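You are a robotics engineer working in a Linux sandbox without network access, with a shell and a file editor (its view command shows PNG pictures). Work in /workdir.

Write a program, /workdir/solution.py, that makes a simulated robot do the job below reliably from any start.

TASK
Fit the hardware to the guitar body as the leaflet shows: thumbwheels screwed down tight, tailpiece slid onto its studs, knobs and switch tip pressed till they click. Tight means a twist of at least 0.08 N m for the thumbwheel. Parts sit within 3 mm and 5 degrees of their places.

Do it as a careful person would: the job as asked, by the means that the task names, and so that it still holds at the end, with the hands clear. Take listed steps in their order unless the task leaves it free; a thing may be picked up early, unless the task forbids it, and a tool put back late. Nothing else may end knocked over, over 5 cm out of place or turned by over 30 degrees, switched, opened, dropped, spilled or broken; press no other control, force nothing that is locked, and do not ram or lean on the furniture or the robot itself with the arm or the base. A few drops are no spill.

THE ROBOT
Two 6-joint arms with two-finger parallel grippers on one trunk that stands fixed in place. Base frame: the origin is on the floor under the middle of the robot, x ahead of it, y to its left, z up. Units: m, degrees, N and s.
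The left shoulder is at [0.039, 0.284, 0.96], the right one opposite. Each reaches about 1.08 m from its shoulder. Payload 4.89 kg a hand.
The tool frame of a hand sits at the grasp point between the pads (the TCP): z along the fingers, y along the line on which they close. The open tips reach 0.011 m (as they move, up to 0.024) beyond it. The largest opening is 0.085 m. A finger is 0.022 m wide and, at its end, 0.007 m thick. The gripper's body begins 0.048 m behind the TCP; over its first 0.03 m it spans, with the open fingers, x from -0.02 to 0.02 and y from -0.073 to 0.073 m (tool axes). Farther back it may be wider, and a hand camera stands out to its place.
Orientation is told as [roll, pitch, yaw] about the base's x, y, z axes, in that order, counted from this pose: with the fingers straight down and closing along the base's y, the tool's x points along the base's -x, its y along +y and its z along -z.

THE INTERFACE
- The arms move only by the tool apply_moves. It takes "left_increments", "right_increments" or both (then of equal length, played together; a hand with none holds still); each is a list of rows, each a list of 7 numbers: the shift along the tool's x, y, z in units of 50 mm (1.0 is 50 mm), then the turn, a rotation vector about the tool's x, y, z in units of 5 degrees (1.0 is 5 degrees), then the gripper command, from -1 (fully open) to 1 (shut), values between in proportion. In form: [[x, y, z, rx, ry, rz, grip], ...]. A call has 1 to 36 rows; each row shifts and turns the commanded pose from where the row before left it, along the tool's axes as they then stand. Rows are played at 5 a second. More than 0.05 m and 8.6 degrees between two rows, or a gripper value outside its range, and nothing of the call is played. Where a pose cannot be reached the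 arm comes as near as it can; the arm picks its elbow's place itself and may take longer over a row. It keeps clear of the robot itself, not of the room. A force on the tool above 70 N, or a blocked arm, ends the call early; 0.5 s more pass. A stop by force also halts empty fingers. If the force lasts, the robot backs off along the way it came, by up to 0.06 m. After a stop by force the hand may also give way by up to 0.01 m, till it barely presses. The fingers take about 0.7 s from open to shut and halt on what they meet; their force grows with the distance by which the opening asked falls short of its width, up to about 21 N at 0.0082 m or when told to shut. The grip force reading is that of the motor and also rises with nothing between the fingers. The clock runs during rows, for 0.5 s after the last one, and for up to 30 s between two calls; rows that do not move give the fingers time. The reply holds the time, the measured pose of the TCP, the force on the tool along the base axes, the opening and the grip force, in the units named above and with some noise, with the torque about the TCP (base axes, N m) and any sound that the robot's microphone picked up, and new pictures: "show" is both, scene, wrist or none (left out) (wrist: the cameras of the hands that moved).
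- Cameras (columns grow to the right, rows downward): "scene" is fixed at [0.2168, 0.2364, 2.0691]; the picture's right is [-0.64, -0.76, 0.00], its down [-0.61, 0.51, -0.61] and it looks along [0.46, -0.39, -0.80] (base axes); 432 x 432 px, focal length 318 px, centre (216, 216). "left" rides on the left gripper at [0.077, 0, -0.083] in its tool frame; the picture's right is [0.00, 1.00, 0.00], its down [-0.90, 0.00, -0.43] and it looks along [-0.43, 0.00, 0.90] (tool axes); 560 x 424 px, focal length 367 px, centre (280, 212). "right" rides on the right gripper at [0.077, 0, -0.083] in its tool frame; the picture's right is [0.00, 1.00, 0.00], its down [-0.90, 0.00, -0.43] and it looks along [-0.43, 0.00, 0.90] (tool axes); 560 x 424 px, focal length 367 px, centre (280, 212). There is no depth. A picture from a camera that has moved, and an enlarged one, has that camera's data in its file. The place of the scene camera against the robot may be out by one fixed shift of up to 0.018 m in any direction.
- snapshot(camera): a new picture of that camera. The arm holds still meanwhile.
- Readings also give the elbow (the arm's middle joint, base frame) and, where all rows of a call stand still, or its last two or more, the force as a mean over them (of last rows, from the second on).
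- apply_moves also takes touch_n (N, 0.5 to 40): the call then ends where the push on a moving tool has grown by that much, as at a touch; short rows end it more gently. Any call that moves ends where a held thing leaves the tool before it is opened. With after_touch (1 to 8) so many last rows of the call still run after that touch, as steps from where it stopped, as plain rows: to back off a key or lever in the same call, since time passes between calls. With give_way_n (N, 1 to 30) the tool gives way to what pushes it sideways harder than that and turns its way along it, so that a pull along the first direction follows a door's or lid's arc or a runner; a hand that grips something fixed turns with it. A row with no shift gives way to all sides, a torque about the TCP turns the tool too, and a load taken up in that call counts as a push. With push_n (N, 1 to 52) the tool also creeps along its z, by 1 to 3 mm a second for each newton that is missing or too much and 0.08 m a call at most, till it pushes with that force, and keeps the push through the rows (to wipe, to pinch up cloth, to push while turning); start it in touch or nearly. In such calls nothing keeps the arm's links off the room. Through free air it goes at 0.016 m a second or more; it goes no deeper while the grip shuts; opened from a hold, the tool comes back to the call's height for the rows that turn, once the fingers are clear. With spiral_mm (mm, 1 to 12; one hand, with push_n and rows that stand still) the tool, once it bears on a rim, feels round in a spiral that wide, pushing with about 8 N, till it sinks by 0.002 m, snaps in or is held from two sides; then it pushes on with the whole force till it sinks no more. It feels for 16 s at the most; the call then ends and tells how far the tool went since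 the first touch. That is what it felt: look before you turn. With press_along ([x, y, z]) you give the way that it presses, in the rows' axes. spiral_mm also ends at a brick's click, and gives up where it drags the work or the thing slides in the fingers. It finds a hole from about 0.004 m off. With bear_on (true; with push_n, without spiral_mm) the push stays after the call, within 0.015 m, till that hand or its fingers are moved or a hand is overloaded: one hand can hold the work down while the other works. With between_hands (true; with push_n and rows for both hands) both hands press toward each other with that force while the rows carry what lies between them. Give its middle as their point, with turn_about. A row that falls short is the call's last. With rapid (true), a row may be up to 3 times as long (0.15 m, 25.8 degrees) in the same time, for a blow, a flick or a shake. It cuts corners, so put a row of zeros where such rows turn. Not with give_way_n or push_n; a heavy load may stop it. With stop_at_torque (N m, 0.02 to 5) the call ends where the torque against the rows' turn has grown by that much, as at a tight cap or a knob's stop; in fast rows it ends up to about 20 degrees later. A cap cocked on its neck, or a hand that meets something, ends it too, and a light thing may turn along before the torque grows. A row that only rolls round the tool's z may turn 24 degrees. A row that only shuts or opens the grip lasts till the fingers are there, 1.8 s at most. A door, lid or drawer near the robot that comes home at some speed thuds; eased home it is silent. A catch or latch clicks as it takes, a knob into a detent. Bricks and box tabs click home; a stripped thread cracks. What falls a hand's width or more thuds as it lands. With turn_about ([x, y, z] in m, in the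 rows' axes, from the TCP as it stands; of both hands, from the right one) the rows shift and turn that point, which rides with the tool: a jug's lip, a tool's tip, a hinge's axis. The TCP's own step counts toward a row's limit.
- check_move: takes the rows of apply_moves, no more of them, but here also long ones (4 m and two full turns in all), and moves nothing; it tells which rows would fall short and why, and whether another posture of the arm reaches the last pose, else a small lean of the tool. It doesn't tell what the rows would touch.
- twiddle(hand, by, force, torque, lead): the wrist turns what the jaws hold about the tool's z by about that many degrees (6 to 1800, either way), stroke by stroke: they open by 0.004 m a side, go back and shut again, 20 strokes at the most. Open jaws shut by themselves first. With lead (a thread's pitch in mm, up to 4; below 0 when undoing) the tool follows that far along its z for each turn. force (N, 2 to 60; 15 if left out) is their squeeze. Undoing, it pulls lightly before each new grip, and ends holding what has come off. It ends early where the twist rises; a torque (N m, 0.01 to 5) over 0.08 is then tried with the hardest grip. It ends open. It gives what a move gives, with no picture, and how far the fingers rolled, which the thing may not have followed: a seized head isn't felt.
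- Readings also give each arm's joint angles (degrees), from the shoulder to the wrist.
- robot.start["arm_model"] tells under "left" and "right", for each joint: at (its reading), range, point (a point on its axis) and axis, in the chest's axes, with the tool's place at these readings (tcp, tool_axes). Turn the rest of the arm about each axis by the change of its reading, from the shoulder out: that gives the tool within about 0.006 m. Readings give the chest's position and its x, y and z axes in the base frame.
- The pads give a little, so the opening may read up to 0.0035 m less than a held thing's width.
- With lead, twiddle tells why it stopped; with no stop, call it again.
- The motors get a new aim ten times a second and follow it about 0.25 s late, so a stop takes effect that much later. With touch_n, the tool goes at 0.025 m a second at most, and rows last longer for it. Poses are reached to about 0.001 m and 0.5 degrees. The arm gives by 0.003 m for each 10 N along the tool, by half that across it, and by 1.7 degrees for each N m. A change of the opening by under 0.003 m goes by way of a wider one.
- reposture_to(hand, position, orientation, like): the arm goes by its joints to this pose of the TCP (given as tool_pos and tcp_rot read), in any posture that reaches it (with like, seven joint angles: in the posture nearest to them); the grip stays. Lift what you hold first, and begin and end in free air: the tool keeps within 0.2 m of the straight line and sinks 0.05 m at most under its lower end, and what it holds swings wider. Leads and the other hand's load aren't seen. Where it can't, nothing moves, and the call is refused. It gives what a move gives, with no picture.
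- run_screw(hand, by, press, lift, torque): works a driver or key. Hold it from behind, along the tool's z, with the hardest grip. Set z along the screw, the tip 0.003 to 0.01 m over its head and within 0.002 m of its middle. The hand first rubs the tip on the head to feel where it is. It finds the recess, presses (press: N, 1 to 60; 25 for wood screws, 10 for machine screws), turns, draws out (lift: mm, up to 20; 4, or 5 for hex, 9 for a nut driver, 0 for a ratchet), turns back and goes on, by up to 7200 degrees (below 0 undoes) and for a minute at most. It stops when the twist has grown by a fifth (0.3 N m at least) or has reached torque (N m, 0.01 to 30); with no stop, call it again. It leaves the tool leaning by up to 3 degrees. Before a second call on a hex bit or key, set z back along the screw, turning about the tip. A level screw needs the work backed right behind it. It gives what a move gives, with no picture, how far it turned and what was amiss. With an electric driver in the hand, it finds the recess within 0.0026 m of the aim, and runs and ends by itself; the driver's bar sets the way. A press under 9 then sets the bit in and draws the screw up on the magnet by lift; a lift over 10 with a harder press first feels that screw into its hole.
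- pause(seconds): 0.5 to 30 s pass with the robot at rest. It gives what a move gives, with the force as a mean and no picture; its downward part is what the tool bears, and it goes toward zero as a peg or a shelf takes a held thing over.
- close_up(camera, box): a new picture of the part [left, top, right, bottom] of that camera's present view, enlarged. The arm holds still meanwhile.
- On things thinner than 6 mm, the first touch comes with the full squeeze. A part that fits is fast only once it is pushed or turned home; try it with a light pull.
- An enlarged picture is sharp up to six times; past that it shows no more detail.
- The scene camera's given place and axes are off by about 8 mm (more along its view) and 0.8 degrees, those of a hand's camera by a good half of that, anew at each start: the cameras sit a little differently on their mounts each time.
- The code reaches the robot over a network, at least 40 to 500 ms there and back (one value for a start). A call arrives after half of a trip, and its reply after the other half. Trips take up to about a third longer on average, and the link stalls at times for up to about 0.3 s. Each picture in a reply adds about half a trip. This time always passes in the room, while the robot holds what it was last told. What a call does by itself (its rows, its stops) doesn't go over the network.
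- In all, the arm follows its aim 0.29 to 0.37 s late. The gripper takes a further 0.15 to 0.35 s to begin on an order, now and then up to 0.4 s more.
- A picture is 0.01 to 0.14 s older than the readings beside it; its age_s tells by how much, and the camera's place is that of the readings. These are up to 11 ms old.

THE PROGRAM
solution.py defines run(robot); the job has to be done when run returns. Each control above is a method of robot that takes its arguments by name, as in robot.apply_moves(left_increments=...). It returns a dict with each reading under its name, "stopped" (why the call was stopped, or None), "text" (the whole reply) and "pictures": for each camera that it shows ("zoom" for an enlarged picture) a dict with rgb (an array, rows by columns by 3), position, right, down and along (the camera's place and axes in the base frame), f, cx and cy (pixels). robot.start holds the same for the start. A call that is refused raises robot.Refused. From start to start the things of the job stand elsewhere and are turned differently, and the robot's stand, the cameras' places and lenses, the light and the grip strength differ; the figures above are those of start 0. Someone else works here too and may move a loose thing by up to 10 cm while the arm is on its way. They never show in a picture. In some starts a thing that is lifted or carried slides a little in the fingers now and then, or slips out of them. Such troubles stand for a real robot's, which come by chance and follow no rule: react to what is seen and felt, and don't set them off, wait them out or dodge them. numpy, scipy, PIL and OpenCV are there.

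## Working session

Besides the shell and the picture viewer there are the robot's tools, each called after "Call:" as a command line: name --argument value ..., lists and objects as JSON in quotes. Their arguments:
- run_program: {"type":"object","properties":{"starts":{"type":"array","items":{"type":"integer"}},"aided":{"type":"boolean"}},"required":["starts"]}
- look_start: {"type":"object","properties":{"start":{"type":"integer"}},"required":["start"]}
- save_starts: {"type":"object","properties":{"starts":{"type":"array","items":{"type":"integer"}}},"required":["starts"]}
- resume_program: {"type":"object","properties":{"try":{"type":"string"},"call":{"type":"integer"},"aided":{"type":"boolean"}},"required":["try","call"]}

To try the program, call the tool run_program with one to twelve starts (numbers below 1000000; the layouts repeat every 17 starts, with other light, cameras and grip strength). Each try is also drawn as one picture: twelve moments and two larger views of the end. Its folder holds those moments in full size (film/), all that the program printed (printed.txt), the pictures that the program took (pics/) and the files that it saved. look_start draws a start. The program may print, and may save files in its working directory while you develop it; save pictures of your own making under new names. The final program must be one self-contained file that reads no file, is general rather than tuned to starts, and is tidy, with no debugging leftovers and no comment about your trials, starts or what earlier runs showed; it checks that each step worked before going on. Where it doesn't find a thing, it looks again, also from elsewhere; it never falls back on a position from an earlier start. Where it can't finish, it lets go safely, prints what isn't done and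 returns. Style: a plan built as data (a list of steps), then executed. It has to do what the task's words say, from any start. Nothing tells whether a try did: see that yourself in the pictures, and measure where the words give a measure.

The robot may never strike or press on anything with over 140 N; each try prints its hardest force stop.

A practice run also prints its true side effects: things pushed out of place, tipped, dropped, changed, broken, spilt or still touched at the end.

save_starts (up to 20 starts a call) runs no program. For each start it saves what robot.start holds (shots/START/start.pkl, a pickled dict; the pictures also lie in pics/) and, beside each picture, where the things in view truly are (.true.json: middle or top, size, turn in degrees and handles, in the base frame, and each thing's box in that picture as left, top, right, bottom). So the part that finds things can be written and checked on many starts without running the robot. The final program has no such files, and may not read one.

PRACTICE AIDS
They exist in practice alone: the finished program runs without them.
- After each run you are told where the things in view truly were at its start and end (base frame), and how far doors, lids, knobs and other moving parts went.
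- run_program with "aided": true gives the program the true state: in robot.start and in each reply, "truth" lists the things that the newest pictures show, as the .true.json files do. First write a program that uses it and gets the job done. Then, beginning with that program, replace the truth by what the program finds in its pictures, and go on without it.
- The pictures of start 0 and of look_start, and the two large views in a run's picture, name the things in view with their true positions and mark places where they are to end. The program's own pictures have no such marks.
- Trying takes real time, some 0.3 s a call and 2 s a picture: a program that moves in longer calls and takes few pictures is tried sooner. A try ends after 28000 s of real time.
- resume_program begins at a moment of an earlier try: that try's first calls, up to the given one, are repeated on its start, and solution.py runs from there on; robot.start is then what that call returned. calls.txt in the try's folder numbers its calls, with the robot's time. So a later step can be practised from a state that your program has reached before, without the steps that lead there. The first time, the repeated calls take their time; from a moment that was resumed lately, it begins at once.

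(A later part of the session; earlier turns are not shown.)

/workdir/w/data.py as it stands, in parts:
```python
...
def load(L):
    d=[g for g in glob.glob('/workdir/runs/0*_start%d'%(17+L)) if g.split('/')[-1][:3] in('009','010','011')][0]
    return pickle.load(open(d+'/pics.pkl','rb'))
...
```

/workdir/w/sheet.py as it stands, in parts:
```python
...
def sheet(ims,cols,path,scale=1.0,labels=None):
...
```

```bash
cd /workdir; cat w/m1.py w/t1.py w/dev.py w/data.py w/sheet.py w/parts.py w/c1.py
```

```text
def travel(arm,relief,goal):
    pts=np.vstack([finger_points(round(arm.opening/MM),round(arm.opening/MM))[::7],hand_points(round(arm.opening/MM))]+([] if arm.load is None else [arm.load]))
    path=np.array([arm.aim]+arm.swing(arm.aim,goal))
    lift=np.maximum(0.015-relief.gap(apply(path,pts),relief.wide),0)
    lift=np.maximum(lift,np.maximum(np.r_[lift[1:],0],np.r_[0,lift[:-1]])*(np.arange(len(lift))%(len(lift)-1)>0))
    path[:,2,3]+=lift
    return arm.play(list(path[0 if lift[0]>0 else 1:])+[goal,goal])
def viewpoints(arm,relief,target,distance,leans=(0,15,30)):
    away=unit((target-arm.base)*[1,1,0]); out=[]
    for lean,yaw in product(leans,range(0,360,15)):
        R=turn(np.cross(away,Z),lean)@turn(Z,yaw)@DOWN
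        out.append(shift(target)@R@shift(-CAMERA-distance*SIGHT))
    out=np.array(out); return out[relief.admits(arm,out,WIDE,WIDE)&(relief.gap(apply(out,finger_points(85,85)[::7]),relief.wide)>.012)]
def look(arm,relief,target,size,seen,tilt=28,distance=.2,leans=(0,15,30)):
    T=viewpoints(arm,relief,target,distance,leans); d=T[:,:3,:3]@SIGHT
    cost=np.abs(angle(d,-Z)-tilt)/10+np.abs(arm.posture(T)[1]-arm.posture(arm.aim)[1])*.6+angle(T[:,:3,2],arm.aim[:3,2])/100
    for v in seen: cost+=np.maximum(45-angle(d,target-v.eye),0)/6
    if arm.load is None: arm.grip=-1.
    travel(arm,relief,T[cost.argmin()]); return arm.photograph(target if size else None,size)
def run(robot):
    A={s:Arm(robot,s) for s in('left','right')}; TR=robot.start['truth']; print({k:v for k,v in _os.environ.items() if 'THREAD' in k},cv2.getNumThreads())
    w=max([t for t in TR if t['name']=='thumbwheel'],key=lambda t:t['centre'][1])['centre']
    g=shift(w[0]+.18,w[1]+.213,.796)@turn(Z,-90); g0=g
    things={}
    for i,t in enumerate(TR):
        k={'pickup':PICKUP,'bridge':BRIDGE,'tailpiece':TAILPIECE,'knob':KNOB,'tip':TIP,'thumbwheel':WHEEL}.get(t['name'].split()[-1])
        if k: things[t['name']+('2' if t['name'] in things else '')]=[k,shift(t['centre'])@turn(Z,t['yaw'])]
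    def relief(but=None): return Relief(g,[(s,g) for s in(FITTINGS,BODY,BOARD,LEAFLET)]+[(k.shape,p) for n,(k,p) in things.items() if n!=but])
    R=relief(); park=lambda a:travel(a,relief(),shift(.5,.42*a.sign,1.0)@DOWN)
    V=[]
    for s in('right','left'):
        park(A['left' if s=='right' else 'right']); a=A[s]; seen=[]
        for tilt in(5,50,45,35,30): seen.append(look(a,R,apply(g,np.array([-.06,0,0])),0,seen,tilt,.2,(0,15,30,45)))
        g=fit(seen,FITTINGS,g,(3,3,2,2,1,1,.5,.3,.3),[2,3,4,5],calibrate=True); a.camera.calibrated=True; V+=seen; print(s,_show(inv(g0)@g),agreement(seen,FITTINGS,g))
    g=fit(V,FITTINGS,g,(.5,.3,.3),[2,3,4,5],calibrate=True); print(_show(inv(g0)@g))
    last=[A['left']]
    def use(a):
        if last[0] is not a: park(last[0])
        last[0]=a
    def measure(a,n,free=FREE):
        k,p=things[n]; seen=[]; R=relief()
        for i in range(2): seen.append(look(a,R,p[:3,3],2.4*k.radius+.015,seen))
        oth=[(FITTINGS,g),(BODY,g)]
        p=fit(seen,k.shape,p,(2,2,1,.5,.3),free,others=oth); things[n][1]=p; _note(n,'in guitar',_show(inv(g)@p),'tilt',angle(p[:3,2],Z).round(1),'score',agreement(seen,k.shape,p,others=oth)); return p
    def bring(s,n,x,y,z,off=(0,0),above=.03,gap=.006):
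        a=A[s]; use(a); k=things[n][0]; p=measure(a,n,[2,3,4,5]); R=relief(n)
        Q=np.array([g@shift(x*MM,y*MM,z*MM+k.half[2])@turn(Z,yaw) for yaw in k.yaws])
        for G in grasps(k,p[2,:3]):
            if R.admits(a,p@G.tool,G.width+2*gap,G.width)[0]:
                T=Q@G.tool; ok=R.admits(a,T,G.width+.006,G.width,.005)&a.reaches(shift(0,0,.04)@T)
                if ok.any(): break
        else: raise Trouble('no grasp')
        T=T[ok]; i=np.abs(a.posture(T)[1]).argmin(); Qs=Q[ok][i]; _note(n,'grasp',_show(G.tool),G.cost,'lean',angle(G.tool[:3,2],-Z))
        T=p@G.tool; a.open_to(G.width+2*gap); travel(a,relief(),shift(0,0,.04)@T); a.photograph(p[:3,3],2.4*k.radius+.015)
        a.line(shift(0,0,.015)@T); a.line(T,touch_n=4); a.rest(); a.open_to(0); a.rest()
        H=inv(a.pose)@p; H[1,3]=0; a.load=apply(H,k.shape.corners); a.move(.03*Z)
        R=relief(n); travel(a,R,shift(off[0]*MM,off[1]*MM,above)@Qs@inv(H))
        v=a.photograph(apply(a.pose,H[:3,3]),2.4*k.radius+.015)
        q=fit([v],k.shape,a.pose@H,(1,1,.5,.3),SLIDE,a.pose[:3,:3]); _note('in hand change',((inv(a.pose)@q-H)[:3,3]*1e3).round(2),np.degrees(rotvec(inv(a.pose)@q@inv(H))).round(1),agreement([v],k.shape,q))
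        def rel(t): _note(t,_show(inv(Qs)@a.pose@H),'world',((a.pose@H-Qs)[:3,3]*1e3).round(1))
        return a,k,Qs,H,G,rel
    def spiral(a,F,mm,d=-Z): return a.rest(3,push_n=F,spiral_mm=mm,press_along=[float(x) for x in a.aim[:3,:3].T@d])
    def release(a,n,Q,G):
        a.open_to(G.width+.007); a.load=None; a.move(.04*Z); things[n][1]=Q; measure(a,n)
    TEST(locals())
def TEST(L):
    globals().update(L)
    for n,x,off in(('silver pickup',-48,(2,-1.5)),('black pickup',0,(0,0))):
        a,k,Q,H,G,rel=bring('left',n,x,0,-14,off)
        a.move(-.032*Z,touch_n=3); a.rest(); rel('touch')
        if off[0]: spiral(a,12,5); rel('spiral')
        a.move(-.016*Z,touch_n=8); a.rest(); rel('down'); release(a,n,Q,G)
    for n,(x,y),z,off in(('dome knob',POTS[0],3.5,(1.5,1.5)),('dome knob2',POTS[1],3.5,(0,0)),('switch tip',SWITCH,7.5,(1.5,-1.5))):
        a,k,Q,H,G,rel=bring('right',n,x,y,z,off)
        a.move(-.03*Z,touch_n=3); a.rest(); rel('touch')
        if off[0]: spiral(a,10,4); rel('spiral')
        for i in range(7):
            a.move(-.0015*Z); a.rest(); rel('press')
            if a.force[2]>30: break
        release(a,n,Q,G)
    n='tailpiece'; a,k,Q,H,G,rel=bring('right',n,-160,0,2,(0,22))
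    a.move(-.036*Z,touch_n=6); a.rest(); rel('touch'); a.photograph(Q[:3,3],.13)
    a.move((.002-a.force[2]*.0001)*Z); a.rest(); rel('lifted')
    a.move(-.024*Y,touch_n=5); a.rest(); rel('slid'); a.photograph(Q[:3,3],.13)
    for i in range(4):
        a.move(-.001*Y); a.rest(); rel('press')
    release(a,n,Q,G)


# ---- development hooks
import pickle as _pk, time as _tm, os as _os, sys as _sys
np.set_printoptions(precision=2,suppress=True,linewidth=200)
_PICS=[]; _N=[0]
class _Spy:
    def __init__(s,robot): s._r=robot; s.start=robot.start; s.Refused=robot.Refused; s.last=dict(robot.start); s.log=open('spy.txt','w')
    def __getattr__(s,name):
        f=getattr(s._r,name)
        def call(**kw):
            r=f(**kw); _N[0]+=1
            if 'left_tool_pos' in r: s.last=r
            if 'truth' in r: s.truth=r['truth']
            who=_sys._getframe(1); names=[]
            while who and len(names)<5: names.append(who.f_code.co_name); who=who.f_back
            line='#%d %s %s '%(_N[0],r.get('clock'),'<'.join(names[1:4]))
            if name=='apply_moves':
                for side in('left','right'):
                    if side+'_increments' in kw:
                        line+='%s n%d %s %s F%s T%s w%.1f '%(side[0],len(kw[side+'_increments']),(np.array(r[side+'_tool_pos'])*1e3).round(1),r[side+'_tcp_rot'],r[side+'_contact_force'],r[side+'_wrist_torque'],r[side+'_width']*1e3)
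                line+=str({k:(np.round(v,3).tolist() if k!='give' else v) for k,v in kw.items() if 'incre' not in k} or '')
                line+=' | '+' / '.join(l for l in r['text'].split('\n') if not (l.startswith(('left_','right_','clock','chest')) or 'joints allow' in l))
            else: line+=name+' '+str(kw.get('camera',''))
            for cam,p in r.get('pictures',{}).items():
                side=kw.get('camera',cam); d=dict(p,side=side,call=_N[0],name='<'.join(names[1:4]),truth=r.get('truth'))
                if side!='scene': d.update({k:s.last[side+'_'+k] for k in('tool_pos','tcp_rot','width')})
                d['rgb']=cv2.imencode('.png',d['rgb'])[1]; _PICS.append(d); line+=' pic%d'%(len(_PICS)-1)
            s.log.write(line+'\n'); s.log.flush()
            return r
        return call
def _note(*a):
    _SPY.log.write('    >> '+' '.join(str(x) for x in a)+'\n'); _SPY.log.flush()
def _show(T): return '%s r%s'%((T[:3,3]*1e3).round(1),np.degrees(rotvec(T)).round(1))
_run=run
def run(robot):
    global _SPY
    _SPY=_Spy(robot); t0=_tm.time(); c0=_tm.process_time()
    try: _run(_SPY)
    finally:
        _pk.dump(_PICS,open('pics.pkl','wb')); print('real %.0f cpu %.0f sim %s pics %d'%(_tm.time()-t0,_tm.process_time()-c0,_SPY.last['clock'],len(_PICS)))
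import pickle,glob
def load(L):
    d=[g for g in glob.glob('/workdir/runs/0*_start%d'%(17+L)) if g.split('/')[-1][:3] in('009','010','011')][0]
    return pickle.load(open(d+'/pics.pkl','rb'))
import numpy as np,json
def truths(L):
    """union of all truth lists of a layout (later ones win)"""
    T=[]
    lists=[json.load(open(f)) for f in glob.glob('/workdir/shots/%d/pics/*.true.json'%L)]
    lists=[l if isinstance(l,list) else l.get('things',l) for l in lists]
    for l in lists+[p['truth'] for p in load(L)]:
        for t in l:
            if 'centre' not in t: continue
            T=[u for u in T if not(u['name']==t['name'] and (t['name'] not in('dome knob','thumbwheel') or np.linalg.norm(np.subtract(u['centre'],t['centre']))<.02))]+[t]
    return T
import cv2,numpy as np,pickle,sys
def sheet(ims,cols,path,scale=1.0,labels=None):
    ims=[np.ascontiguousarray(i[:,:,::-1]) for i in ims]
    h=max(i.shape[0] for i in ims); w=max(i.shape[1] for i in ims)
    ims=[cv2.copyMakeBorder(i,0,h-i.shape[0],0,w-i.shape[1],0) for i in ims]
    if scale!=1: ims=[cv2.resize(i,None,fx=scale,fy=scale,interpolation=cv2.INTER_AREA) for i in ims]
    if labels:
        for i,l in zip(ims,labels): cv2.putText(i,str(l),(4,18),0,0.55,(0,255,255),1)
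    while len(ims)%cols: ims.append(np.zeros_like(ims[0]))
    cv2.imwrite(path,np.vstack([np.hstack(ims[i:i+cols]) for i in range(0,len(ims),cols)]))
def ortho(pic,o,ex,ey,ru,rv,s,grid=10,C=None):
    """plane o+u*ex+v*ey, u,v ranges in mm, s px/mm"""
    u=np.arange(ru[0],ru[1],1/s); v=np.arange(rv[0],rv[1],1/s)
    P=np.array(o)+(u[None,:,None]*np.array(ex)+v[:,None,None]*np.array(ey))*1e-3
    if C is None: C=(np.array([pic['right'],pic['down'],pic['along']]).T,pic['position'])
    d=(P-C[1])@C[0]
    m=(d[...,:2]/d[...,2:]*pic['f']+[pic['cx']-.5,pic['cy']-.5]).astype(np.float32)
    im=cv2.remap(pic['rgb'],m,None,cv2.INTER_CUBIC)
    if grid:
        for a in range(int(np.ceil(ru[0]/grid))*grid,ru[1],grid):
            x=int((a-ru[0])*s); im[:8,x]=(0,255,0); cv2.putText(im,str(a),(x-8,20),0,0.33,(0,255,0),1)
            for b in range(int(np.ceil(rv[0]/grid))*grid,rv[1],grid):
                y=int((b-rv[0])*s); im[y,max(0,x-1):x+2]=(0,255,0); im[max(0,y-1):y+2,x]=(0,255,0)
        for b in range(int(np.ceil(rv[0]/grid))*grid,rv[1],grid):
            y=int((b-rv[0])*s); im[y,:8]=(0,255,0); cv2.putText(im,str(b),(10,y+4),0,0.33,(0,255,0),1)
    return im
from dim import *
from data import *
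import inspect
F=pickle.load(open('/workdir/w/fix.pkl','rb'))
def instances(name):
    out=[]
    for L in range(17):
        o=load(L); ps=[p for p in o if p['name']==name]
        for a,b in zip(ps[::2],ps[1::2]):
            V=[View(p,F[L,p['side']]) for p in(a,b)]
            ts=[t for t in truths(L) if t['name']==name]
            t=min(ts,key=lambda t:np.linalg.norm(V[1].project(np.array(t['centre']))-[280,212]))
            if np.linalg.norm(V[0].project(np.array(t['centre']))-[280,212])<60: out.append(dict(L=L,views=V,t=t))
    return out
def upright(t): return shift(*t['centre'])@turn(Z,t['yaw'])@shift(0,0,-t['size'][2]/2)
def multitune(make,I,keys=None,steps=(.4,.2,.1),par=None,free=(2,3,4,5)):
    par=par or {n:p.default for n,p in inspect.signature(make).parameters.items()}
    for st in steps:
        S=make(**par)
        for i in I: i['pose']=fit(i['views'],S,i['pose'],i.get('free',free),(max(st,.3)*2,max(st,.3),.25))
        ev=lambda par:(lambda S:np.mean([score(i['views'],S,i['pose'],max(.15e-3,st*.6e-3)) for i in I]))(make(**par))
        best=ev(par)
        for k in keys or par:
            for sgn in(1,-1):
                moved=False
                while True:
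                    q=dict(par); q[k]=round(q[k]+sgn*st,3)
                    try: s=ev(q)
                    except Exception: s=0
                    if s<=best+1e-4: break
                    best,par,moved=s,q,True
                if moved: break
        print(round(best,3),par,flush=True)
    return par
from dim import *
from data import *
import time
def guitar():
    s=[]
    for y in(-37,37): s+=post(-110,y,2.8,21.7,5.9,3.8)
    for y in(-41,41): s+=stud(-160,y,7,2.9,3,6.3,10.8,13.3)
    for x,y in((-127,-105),(-192,-98)): s+=[lathe([(2.9,3.1),(2.9,13.5),(1.7,14.7)],x,y,24)]
    s+=[lathe([(16.1,0),(16.1,1.2)],68,90,48),lathe([(5.5,1.2),(5.5,7.1)],68,90),lathe([(2,7.1),(2,16.4),(1,17.4)],68,90,20)]
    return Shape(s,[rect(31.5,87.3,0,x) for x in(-48,0,48)],2)
G=guitar()
def gtrue(L):
    w=max([t for t in truths(L) if t['name']=='thumbwheel'],key=lambda t:t['centre'][1])['centre']
    return shift(w[0]+.18,w[1]+.27-.057,.7957)@turn(Z,-90)
if __name__=='__main__':
  out={}
  for L in range(17):
    o=load(L); g=gtrue(L)
    for side in('right','left'):
        fix=[np.eye(4)]; V=[View(p,fix) for p in o if p['name']=='cal' and p['side']==side]
        t=time.time(); q=fit(V,G,g,(2,3,4,5),(3,3,2,2,1,1,.5,.3,.3),True)
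        d=inv(g)@q
        print(L,side,(d[:3,3]*1e3).round(2),np.degrees(rotvec(d[:3,:3])).round(2),'fix',(fix[0][:3,3]*1e3).round(1),np.degrees(rotvec(fix[0][:3,:3])).round(2),'%.2f'%score(V,G,q),'%.1f'%(time.time()-t),V[0].f)
        fit(V,G,g,(),(1,.5,.3,.3),True); out[L,side]=fix
  pickle.dump(out,open('fix.pkl','wb'))
```

```bash
cd /workdir; ls runs | head -80; ls runs/013_start6; ls start0/pics shots | head -40; cat w/e5.py | head -80
```

```text
002_start1
003_start0
004_start0
005_start6
006_start9
007_start9
008_start9
009_start17
009_start18
009_start19
009_start20
010_start21
010_start22
010_start23
010_start24
010_start25
010_start26
010_start27
011_start28
011_start29
011_start30
011_start31
011_start32
011_start33
012_start6
013_start6
calls.txt
film
film.png
pics
pics.pkl
printed.txt
solution.py
spy.txt
shots:
0
1
10
11
12
13
14
15
16
2
3
4
5
6
7
8
9

start0/pics:
000_left.json
000_left.png
000_right.json
000_right.png
000_scene.json
000_scene.png
def run(robot):
    A={s:Arm(robot,s) for s in('left','right')}; l,r=A['left'],A['right']
    c=np.array([.62,-.12,.98])
    r.go(hand(c,0)); 
    l.go(lookat(c+[0,0,.06],hand([0,0,0],-90,60)[:3,:3],.36),settle=2); l.log()
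    for yaw,w in((0,.085),(0,.025),(90,.025),(90,.045),(90,.085)):
        r.open(w); r.go(hand(c,yaw),settle=2); p=l.pic('%d %.3f'%(yaw,w)); p['other']=r.T
    pickle.dump(PICS,open('pics.pkl','wb'))
    r.open(.028); l.open(.028)
    c=np.array([.62,0,.95])
    def grasp(sg,lean,off,flip):
        # long axis along y, each hand rolled 45 deg about it
        return shift(*c)@turn(Y,45*sg)@shift(0,sg*off,0)@turn(X,-sg*lean)@turn(Z,90+180*flip)@frame(DOWN)@shift(0,0,-.02)
    for lean in(30,45):
      for turnz in(0,):
        Tr=grasp(-1,lean,.018,1); Tl=grasp(1,lean,.018,0)
        print('joints',joints('right',Tr),joints('left',Tl))
        l.go(Tl@shift(0,0,-.12),settle=1); l.log('l')
        r.go(Tr,settle=1); r.log('r'); print(r.r['right_joint angles'],l.r['left_joint angles'])
        print(robot.check_move(left_increments=l.rows(l.T,Tl,.01))['text'])
        l.go(Tl,.01,settle=2,touch_n=3); l.log('l'); print((inv(Tl)@l.T)[:3,3]*1e3)
        l.pic('l'); r.pic('r'); PICS.append(dict(name='scene',**robot.close_up(camera='scene',box=[200,170,360,330])['pictures']['zoom']))
        l.go(Tl@shift(0,0,-.12))
    pickle.dump(PICS,open('pics.pkl','wb'))
```

View /workdir/start0/pics/000_scene.png

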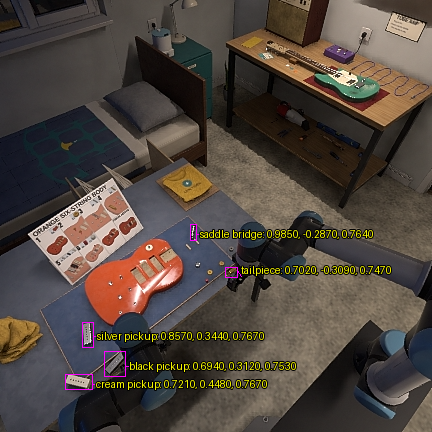

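```bash
cd /workdir/w; cat > q1.py <<'E'
from data import *; from sheet import *
import sys
ims=[];lab=[]
for L in map(int,sys.argv[1:]):
    o=load(L)
    for p in o:
        if p['name']=='over': ims.append(p['rgb']); lab.append('%d %s %s'%(L,p['side'],np.round(p['position'],2)))
sheet(ims,4,'v.png',.85,lab)
print(o[0].keys())
E
python3 q1.py 3; cat g9.py | head -50
```

```text
dict_keys(['name', 'side', 'p', 'R', 'w', 'truth', 'q', 'position', 'right', 'down', 'along', 'f', 'cx', 'cy', 'age_s', 'rgb'])
from dim import *
import inspect
o=pickle.load(open('runs/005_start6/geo.pkl','rb'))
fix,q,t=pickle.load(open('w/g6.pkl','rb'))
VV=lambda *n,f=fix:[View(p,f) for p in o if p['name'] in n and p['zoom']]
def bridge(w=14.8,l=91.6,h=10,hy=37,hr=3.8,sw=3.8,sh=3.6,sl=8,sp=10):
    return Shape([box(w,l,0,h)]+[np.array([[x,y*sp+e*sl/2,z] for e in(-1,1) for x,z in((-sw,h),(sw,h),(0,h+sh))]) for y in np.arange(6)-2.5],[ring(hr,h,0,y,20) for y in(-hy,hy)],1)
def tail(w=18,l=104,h=15,cl=65,eh=7,ch=1.5,back=-4,sl=3.8,mouth=6.5,mx=4,e0=0):
    s=[np.vstack([box(w,cl,0,h-ch),rect(w-2*ch,cl-2*ch,h)])]
    for k in(-1,1):
        s+=[prism([(-w/2,k*cl/2),(-w/2,k*l/2),(back,k*l/2),(back,k*cl/2)],e0,eh),
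            prism([(back,k*l/2),(w/2,k*l/2),(w/2,k*(41+mouth)),(mx,k*(41+sl)),(back,k*(41+sl))],e0,eh),
            prism([(back,k*cl/2),(w/2,k*cl/2),(w/2,k*(41-mouth)),(mx,k*(41-sl)),(back,k*(41-sl))],e0,eh)]
    return Shape(s,[],1)
def wheel(r=10.2,h=7,hr=3.2): return Shape([lathe([(r,0),(r,h)])],[ring(hr,h)],1)
def knob(r=10.2,h=19,cr=8,ch=2): return Shape([lathe([(r,0),(r,h-ch),(cr,h)])],[],1)
def tip(r=6,h=18,cr=4,ch=2): return Shape([lathe([(r,0),(r,h-ch),(cr,h)])],[],1)
def switch(R=16.5,H=1,cr=5.5,ch=7,r=2,h=21): return Shape([lathe([(R,0),(R,H)],n=48),lathe([(cr,H),(cr,ch)]),lathe([(r,ch),(r,h-1),(r-1,h)],n=20)],[],1)
B=[dict(f=bridge,pose=q,free=(2,3,4,5),views=VV('bridge')),dict(f=tail,pose=t,free=(2,3,4,5),views=VV('tail')),
 dict(f=wheel,pose=shift(.655,-.205,.762),free=(3,4,5),views=VV('wheel')),dict(f=knob,pose=shift(.645,-.161,.754),free=(3,4,5),views=VV('knob')),
 dict(f=tip,pose=shift(.819,-.323,.754),free=(3,4,5),views=VV('tip','tail')),dict(f=switch,pose=shift(.925,-.060,.796),free=(3,4,5),views=VV('switch'))]
for b in B: b['par']={n:p.default for n,p in inspect.signature(b['f']).parameters.items()}; b['shape']=b['f']()
for it in range(2):
    joint(VV('bridge'),B,(2,2,1.5,1,1,1,.5,.5,.3) if it==0 else (.5,.3,.3))
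    for b in B:
        print(b['f'].__name__,b['pose'][:3,3]*1e3)
        b['par'],b['pose']=tune(b['f'],b['par'],b['views'],b['pose'],[k for k in b['free'] if k!=5],steps=(.4,.2) if it==0 else (.1,),rounds=1); b['shape']=b['f'](**b['par'])
ims=[draw(b['views'][k],b['shape'],b['pose']) for b in B for k in (1,3)]
sheet(ims,4,'w/v0.png',.85)
```

View /workdir/w/v.png

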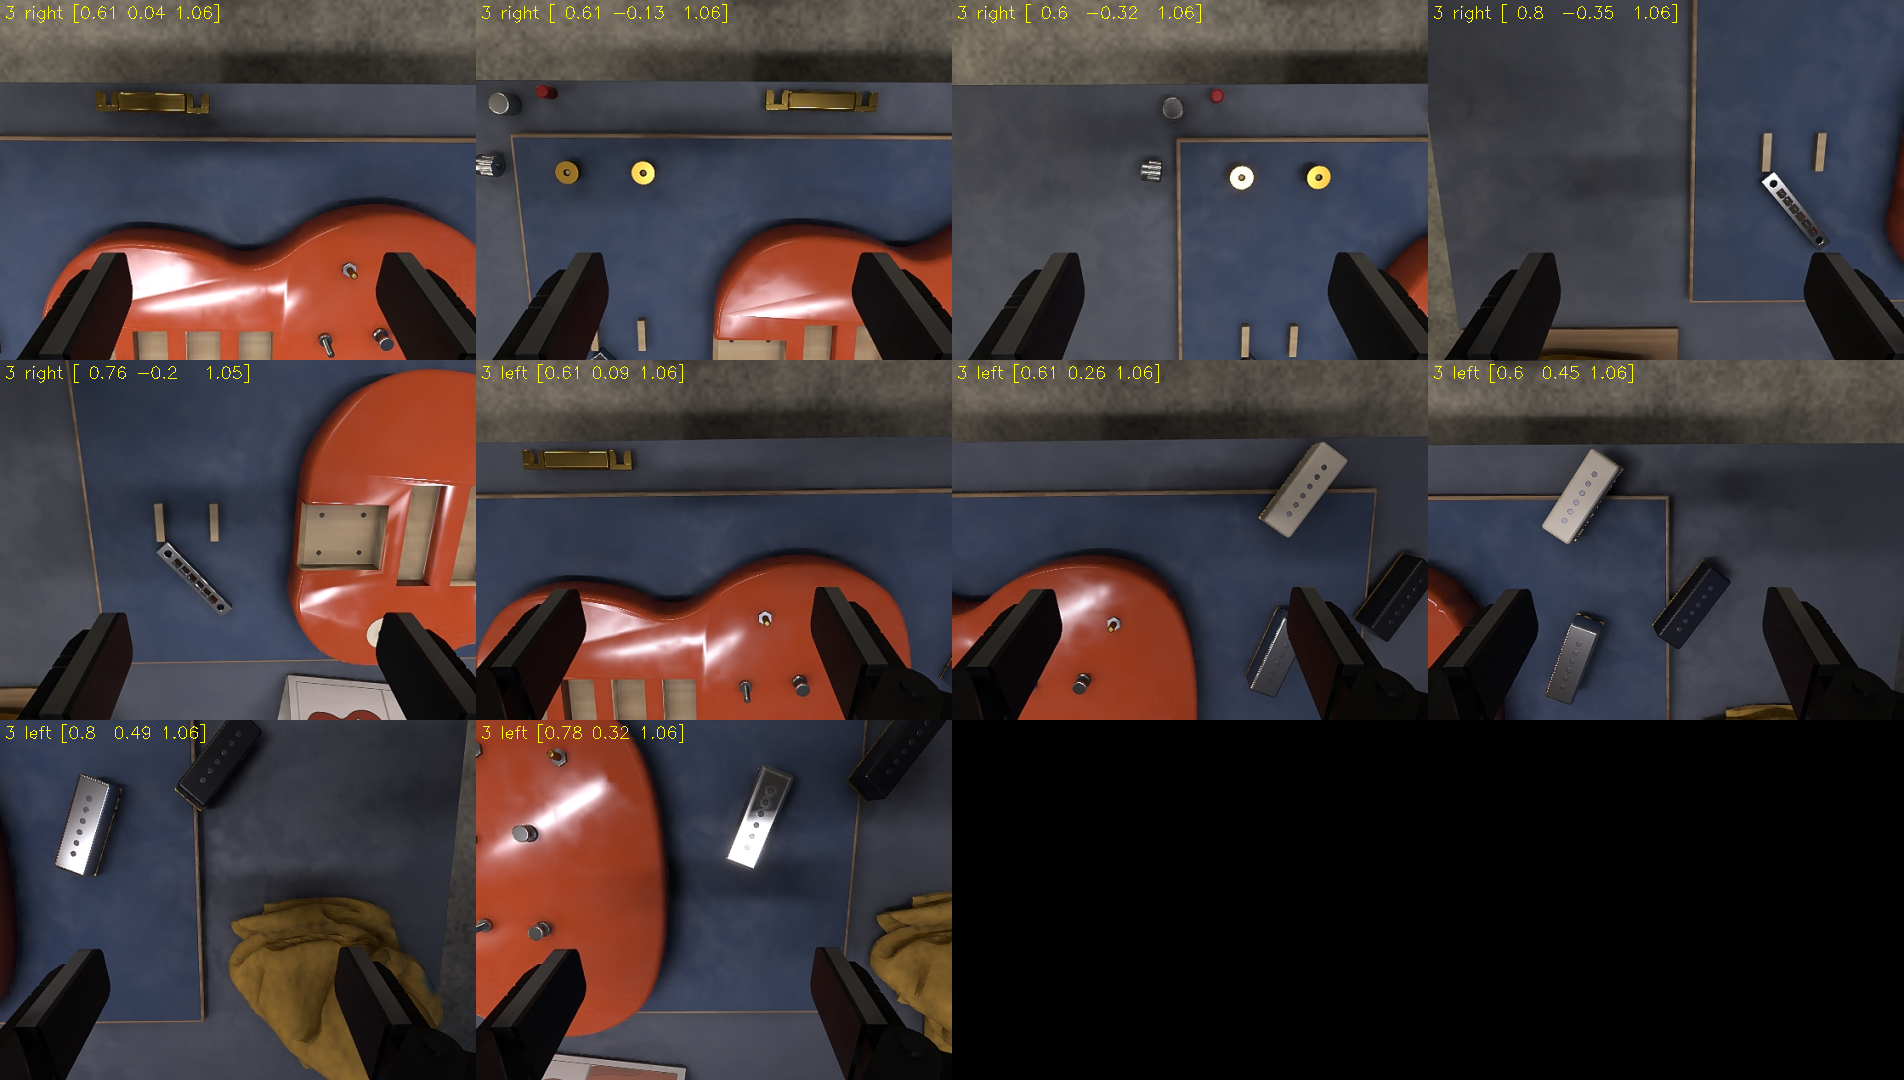

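```bash
cd /workdir; for r in 006_start9 007_start9 008_start9; do echo == $r; cut -c1-330 runs/$r/printed.txt | tail -32; done; tail -30 runs/008_start9/solution.py
```

```text
== 006_start9
open 0.085 6.4 [ 740.8 -359.5  851.4] [0.0, 0.0, 0.0] F [ 0.  -0.6 -0.5] T [-0.01 -0.01  0.01] w 0.0855 0.0 | None | 
touch 13.8 [ 739.1 -360.8  765. ] [0.0, 0.0, 0.0] F [ 0.6 -0.9  0.6] T [ 0.    0.02 -0.01] w 0.0855 0.4 | stopped in row 21 (right hand): the force on the tool changed by as much as was asked; the commanded pose now lies on the row's line, as far along as the tool got | stopped in row 21 (right hand): the force on the tool chang
still 15.4 [ 739.2 -360.7  765. ] [0.0, 0.0, 0.0] F [-0.2  0.1  0.1] T [0.   0.05 0.01] w 0.0855 0.7 | None | 
up 16.7 [ 740.3 -361.5  798.7] [0.0, 0.0, 0.0] F [0.2 0.4 0.1] T [ 0.02 -0.03 -0.01] w 0.0855 0.1 | None | 
open 0.05 18.5 [ 740.3 -361.3  798.9] [0.0, 0.0, 0.0] F [0.7 0.6 0.2] T [ 0.02 -0.01 -0.01] w 0.0505 0.1 | None | 
touch 24.2 [ 739.7 -358.5  775. ] [0.0, 0.0, 0.0] F [-0.1  0.   0.8] T [-0.03  0.03  0.  ] w 0.0505 0.1 | stopped in row 14 (right hand): the force on the tool changed by as much as was asked; the commanded pose now lies on the row's line, as far along as the tool got | stopped in row 14 (right hand): the force on the tool chang
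still 25.8 [ 739.8 -358.5  775. ] [0.0, 0.0, 0.0] F [0.  0.  0.2] T [ 0.   -0.02  0.  ] w 0.0505 0.1 | None | 
up 27.1 [ 739.1 -361.1  798.6] [0.0, 0.0, 0.0] F [-0.8 -0.9 -0.5] T [-0.01 -0.02 -0.04] w 0.0505 0.1 | None | 
open 0.03 28.9 [ 739.  -360.6  798.6] [0.0, 0.0, 0.0] F [ 0.1 -0.3  0.4] T [-0.01  0.02 -0.01] w 0.0305 0.0 | None | 
touch 34.0 [ 740.3 -359.1  777.5] [0.0, 0.0, 0.0] F [-0.7  0.   1.5] T [0.02 0.02 0.06] w 0.0305 0.1 | stopped in row 11 (right hand): the force on the tool changed by as much as was asked; the commanded pose now lies on the row's line, as far along as the tool got | stopped in row 11 (right hand): the force on the tool changed 
still 35.6 [ 740.3 -359.1  777.5] [0.0, 0.0, 0.0] F [0.1 0.3 0.2] T [-0.01  0.    0.03] w 0.0305 0.1 | None | 
up 36.8 [ 740.4 -359.5  799.9] [0.0, 0.0, 0.0] F [-1.5 -0.2 -0.3] T [ 0.03  0.01 -0.01] w 0.0305 0.0 | None | 
open 0.021 38.5 [ 740.3 -359.6  800.4] [0.0, 0.0, 0.0] F [-0.1  0.3  0.9] T [ 0.02  0.02 -0.02] w 0.021 0.1 | None | 
touch 43.2 [ 739.9 -361.   777.9] [0.0, 0.0, 0.0] F [0.6 0.2 0.9] T [-0.01 -0.02 -0.03] w 0.021 0.0 | stopped in row 9 (right hand): the force on the tool changed by as much as was asked; the commanded pose now lies on the row's line, as far along as the tool got | stopped in row 9 (right hand): the force on the tool changed by 
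still 44.8 [ 740.  -361.   777.9] [0.0, 0.0, 0.0] F [ 0.1  0.2 -0.6] T [ 0.04 -0.02 -0.01] w 0.021 0.1 | None | 
up 46.0 [ 739.2 -360.1  800.6] [0.0, 0.0, 0.0] F [ 0.6 -0.8 -0.9] T [-0.02  0.01 -0.02] w 0.021 0.1 | None | 
open 0.012 47.7 [ 739.1 -360.   800.9] [0.0, 0.0, 0.0] F [ 0.   0.1 -0.5] T [-0.02 -0.01  0.02] w 0.0122 0.2 | None | 
touch 52.4 [ 740.6 -360.6  778.4] [0.0, 0.0, 0.0] F [-1.3  0.1  0.5] T [0.02 0.   0.02] w 0.0122 0.0 | stopped in row 9 (right hand): the force on the tool changed by as much as was asked; the commanded pose now lies on the row's line, as far along as the tool got | stopped in row 9 (right hand): the force on the tool changed by
still 54.0 [ 740.7 -360.6  778.4] [0.0, 0.0, 0.0] F [-0.6  1.3  0.3] T [ 0.    0.03 -0.01] w 0.0122 0.1 | None | 
up 55.2 [ 740.7 -359.1  800.4] [0.0, 0.0, 0.0] F [-0.4  0.7  0. ] T [ 0.04 -0.02 -0.03] w 0.0122 0.0 | None | 
open 0 56.9 [ 740.7 -359.   800.3] [0.0, 0.0, 0.0] F [ 0.8 -0.1 -0.5] T [0.03 0.   0.  ] w 0.0001 22.9 | None | 
touch 61.7 [ 739.2 -360.6  777.9] [0.0, 0.0, 0.0] F [-0.2 -0.1  1. ] T [-0.01  0.    0.01] w 0.0001 21.0 | stopped in row 10 (right hand): the force on the tool changed by as much as was asked; the commanded pose now lies on the row's line, as far along as the tool got | stopped in row 10 (right hand): the force on the tool chan
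still 63.3 [ 739.2 -360.6  777.9] [0.0, 0.0, 0.0] F [0.1 0.4 0.5] T [ 0.02 -0.01  0.01] w 0.0001 23.1 | None | 
up 64.5 [ 740.2 -360.4  798.5] [0.0, 0.0, 0.0] F [-0.3 -0.4  0.2] T [0.02 0.01 0.01] w 0.0001 22.3 | None | 
over 72.6 [ 655.  -304.8  800.2] [0.2, -0.3, 0.0] F [-0.1 -0.6 -0.4] T [0.01 0.02 0.  ] w 0.0319 0.1 | None | 
down 74.4 [ 655.  -304.7  785.7] [0.0, 0.2, 0.0] F [ 0.1  0.2 -0.5] T [-0.01  0.01  0.03] w 0.0319 0.0 | None | 
shut 76.6 [ 655.  -304.8  785.7] [0.0, 0.2, 0.0] F [ 0.   0.4 -0.2] T [-0.03  0.02 -0.03] w 0.0212 31.2 | None | 
lift 79.0 [ 654.5 -303.8  865.7] [0.0, 0.2, 0.0] F [-1.2  0.7 -0.9] T [0.01 0.03 0.  ] w 0.0212 30.7 | None | 
over post 88.9 [797.6  17.3 845.7] [0.3, 0.2, 0.4] F [ 0.5  0.3 -0.2] T [-0.02  0.    0.03] w 0.0212 30.0 | None | 
touch 98.3 [797.6  17.8 829.8] [0.2, 0.1, 0.4] F [ 0.4 -1.1  0.8] T [-0.08 -0.01 -0.02] w 0.0207 30.9 | stopped in row 18 (right hand): the force on the tool changed by as much as was asked; the commanded pose now lies on the row's line, as far along as the tool got | stopped in row 18 (right hand): the force on the tool changed
still 100.5 [797.6  17.8 829.8] [0.2, 0.1, 0.4] F [ 0.6 -0.5  0. ] T [-0.05 -0.04 -0.02] w 0.0207 31.1 | None | 
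open 102.2 [797.6  17.8 829.8] [0.2, 0.1, 0.4] F [0.3 0.3 0.4] T [-0.01 -0.02  0.03] w 0.0323 0.0 | None | 
== 007_start9
(0, 0, 0) [0. 0. 0.] [0. 0. 0.]
(0, 0, 0) [0. 0. 0.] [0. 0. 0.]
(0.3, 0, 0) [-0.3  0.   0. ] [0. 0. 0.]
(0.3, 0, 0) [-0.6  0.1  0. ] [0. 0. 0.]
(-0.3, 0, 0) [-0.3  0.   0. ] [0. 0. 0.]
(0, 0.5, 0) [-0.3 -0.5  0. ] [0. 0. 0.]
(0, -0.5, 0) [-0.3  0.1  0. ] [0. 0. 0.]
(0, 0, 1) [-0.3  0.1 -1. ] [0. 0. 0.]
(0, 0, -1) [-0.3  0.   0. ] [0. 0. 0.]
(2, 0, 0) [-0.3 -0.2 -1.1] [0. 0. 0.]
(0, 0, 2) [-0.2 -0.2 -0.2] [0. 0. 0.]
(0, 0, 5) [ 0.6  0.  -0.1] [0. 0. 0.]
(0, 0, -5) [ 0.9 -0.9 -0.1] [0. 0. 0.]
(0, 0, 10) [ 0.1 -1.2  0.4] [-0.   0.  -0.1]
(0, 0, 10) [-0.2 -0.5  0. ] [0. 0. 0.]
(0, 0, 30) [-0.4 -0.3 -0.9] [0. 0. 0.]
(0, 0, -30) [ 0.4 -0.3 -1.4] [0. 0. 0.]
(0, 0, 30) [ 0.9 -0.1 -1.4] [0. 0. 0.]
(0, 0, 0) [ 1.   0.  -1.5] [0. 0. 0.]
(0, 0, -50) [-1.4  0.2 -1.6] [0. 0. 0.]
(0, 0, -1) [-1.4  0.2 -0.4] [0. 0. 0.]
(0, 0, -1) [-1.1  0.4 -0.4] [0. 0. 0.]
tw 190.0 [797.1  17.7 828.5] [0.9, -0.3, 0.0] F [ 0.2  0.1 -0.4] T [-0.02  0.05  0.01] w 0.032 0.2 | None | fingers rolled: 720.0 / strokes: 6
tw 242.2 [798.1  17.3 826.5] [1.6, -0.5, -0.4] F [ 1.4 -0.6 -0.2] T [0.03 0.   0.  ] w 0.032 0.0 | None | fingers rolled: 720.0 / strokes: 6
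tw 302.1 [797.7  17.5 824. ] [1.4, -0.7, 6.6] F [-0.8  0.4 -0.2] T [0.03 0.   0.  ] w 0.032 0.0 | the twist at the wrist rose to the torque asked for | fingers rolled: 671.0 / strokes: 7 / stopped: the twist at the wrist rose to the torque asked for
== 008_start9
go (200,0,-150)>1.2,0.4,0.8 (0,0,0)>1.3,0.4,0.9
updown (0,0,10)>1.5,0.5,0.7 (0,0,-10)>1.5,0.4,1.4 (0,0,10)>0.4,-0.1,0.9 (0,0,-10)>0.4,0.0,-0.6 (0,0,10)>-0.8,0.7,-0.3 (0,0,-10)>-0.2,-0.3,-0.6
x (0.4,0,0)>0.2,0.2,-0.7 (0.4,0,0)>-0.2,0.2,-0.7 (0.4,0,0)>0.5,-0.7,0.3 (0.4,0,0)>0.1,-0.7,0.3 (0.4,0,0)>-0.3,-0.7,0.3 (0.4,0,0)>0.3,-0.4,0.1 (0.4,0,0)>0.6,-0.2,0.1 (0.4,0,0)>0.2,-0.2,0.1 (0.4,0,0)>0.9,0.0,0.1 (0.4,0,0)>0.5,0.0,0.1
y (0,0.4,0)>0.5,-0.4,0.1 (0,0.4,0)>0.5,-0.8,0.1 (0,0.4,0)>0.3,0.1,0.2 (0,0.4,0)>1.0,-0.2,-0.7 (0,0.4,0)>-0.1,-0.2,-0.1 (0,0.4,0)>-0.1,-0.6,-0.0 (0,0.4,0)>-0.2,-0.2,0.2 (0,0.4,0)>-0.2,-0.6,0.2
z (0,0,-0.5)>-0.2,-0.6,0.6 (0,0,-0.5)>0.4,-0.0,0.1 (0,0,-0.5)>0.3,-0.0,0.7 (0,0,-0.5)>0.6,-0.1,0.4 (0,0,-0.5)>0.5,-0.1,-0.1 (0,0,-0.5)>0.5,-0.1,0.5 (0,0,-0.5)>0.6,-0.1,-0.3 (0,0,-0.5)>0.6,-0.1,0.2 (0,0,-0.5)>0.5,-0.1,-0.0 (0,0,-0.5)>0.5,-0.1,0.5
zslow (0,0,-2)>0.4,-0.1,0.3 (0,0,-2)>0.8,-0.1,0.4 (0,0,-2)>0.6,-0.0,-0.9 (0,0,-2)>-0.6,0.3,-0.7 (0,0,-2)>0.4,1.0,-1.0 (0,0,-2)>0.8,0.2,-0.8
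z3 (0,0,-3)>0.5,0.1,-0.8 (0,0,-3)>0.8,-0.7,-0.6 (0,0,-3)>-0.4,-0.2,-0.8 (0,0,-3)>0.2,-0.9,-1.2 (0,0,-3)>0.2,-0.9,-0.7
there and back 0>-0.4,-1.0,-0.2 0>-0.7,-0.2,-0.1 0>0.7,0.3,-1.5 0>0.7,0.3,-1.7
touch 0>0.1,-0.2,-0.1 0>0.1,0.1,-0.4 0>0.2,-0.2,-1.7 0>0.2,-0.5,-0.6
roll [0.0,0.0,-2.0]>0.2,-0.4,-1.5 [0.0,0.0,-4.1]>0.2,-0.4,-1.5 [0.0,0.0,-6.1]>0.2,-0.4,-1.5 [0.0,0.0,-8.1]>0.2,-0.4,-1.5 [0.0,0.0,-9.9]>0.2,-0.4,-1.5
pitch [0.0,0.0,-9.9]>0.2,-0.4,-1.5 [0.0,0.0,-9.9]>1.5,-0.8,-0.5 [-0.3,0.4,-9.9]>0.2,-0.2,-0.2 [0.2,0.7,-9.9]>0.2,-0.4,-0.2 [-0.1,1.1,-9.9]>0.4,-0.2,-1.3 [-0.1,1.1,-9.9]>0.3,-0.2,-1.4
        nonlocal C
        N=shift(*np.array(d)*MM)@C; b.play(b.rows(C,N,**kw)+b.still(settle)); C=N
        out.append((tuple(d),((b.p-C[:3,3])*1e3).round(1)))
    def flush(t):
        print(t,' '.join('%s>%s'%(str(d).replace(' ',''),','.join('%.1f'%x for x in e)) for d,e in out)); out.clear()
    mv((200,0,-150),3); mv((0,0,0),3); flush('go')
    for i in range(3): mv((0,0,10)); mv((0,0,-10))
    flush('updown')
    for i in range(10): mv((.4,0,0))
    flush('x')
    for i in range(8): mv((0,.4,0))
    flush('y')
    for i in range(10): mv((0,0,-.5))
    flush('z')
    for i in range(6): mv((0,0,-2),step=.0002)
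    flush('zslow')
    for i in range(5): mv((0,0,-3),step=.003)
    flush('z3')
    for i in range(4):
        N=shift(0,0,.003)@C; b.play(b.rows(C,N)+b.rows(N,C)+b.still(1)); out.append((0,((b.p-C[:3,3])*1e3).round(1)))
    flush('there and back')
    for i in range(4):
        N=shift(0,0,-.004)@C; b.play(b.rows(C,N,step=.001),touch_n=3); C=N; out.append((0,((b.p-C[:3,3])*1e3).round(1)))
    flush('touch')
    for i in range(5):
        N=C@turn(Z,2); b.play(b.rows(C,N)+b.still(1)); C=N; out.append((b.r['left_tcp_rot'],((b.p-C[:3,3])*1e3).round(1)))
    flush('roll')
    for i in range(6):
        N=C@turn(Y,.2); b.play(b.rows(C,N)+b.still(1)); C=N; out.append((b.r['left_tcp_rot'],((b.p-C[:3,3])*1e3).round(1)))
    flush('pitch')
```

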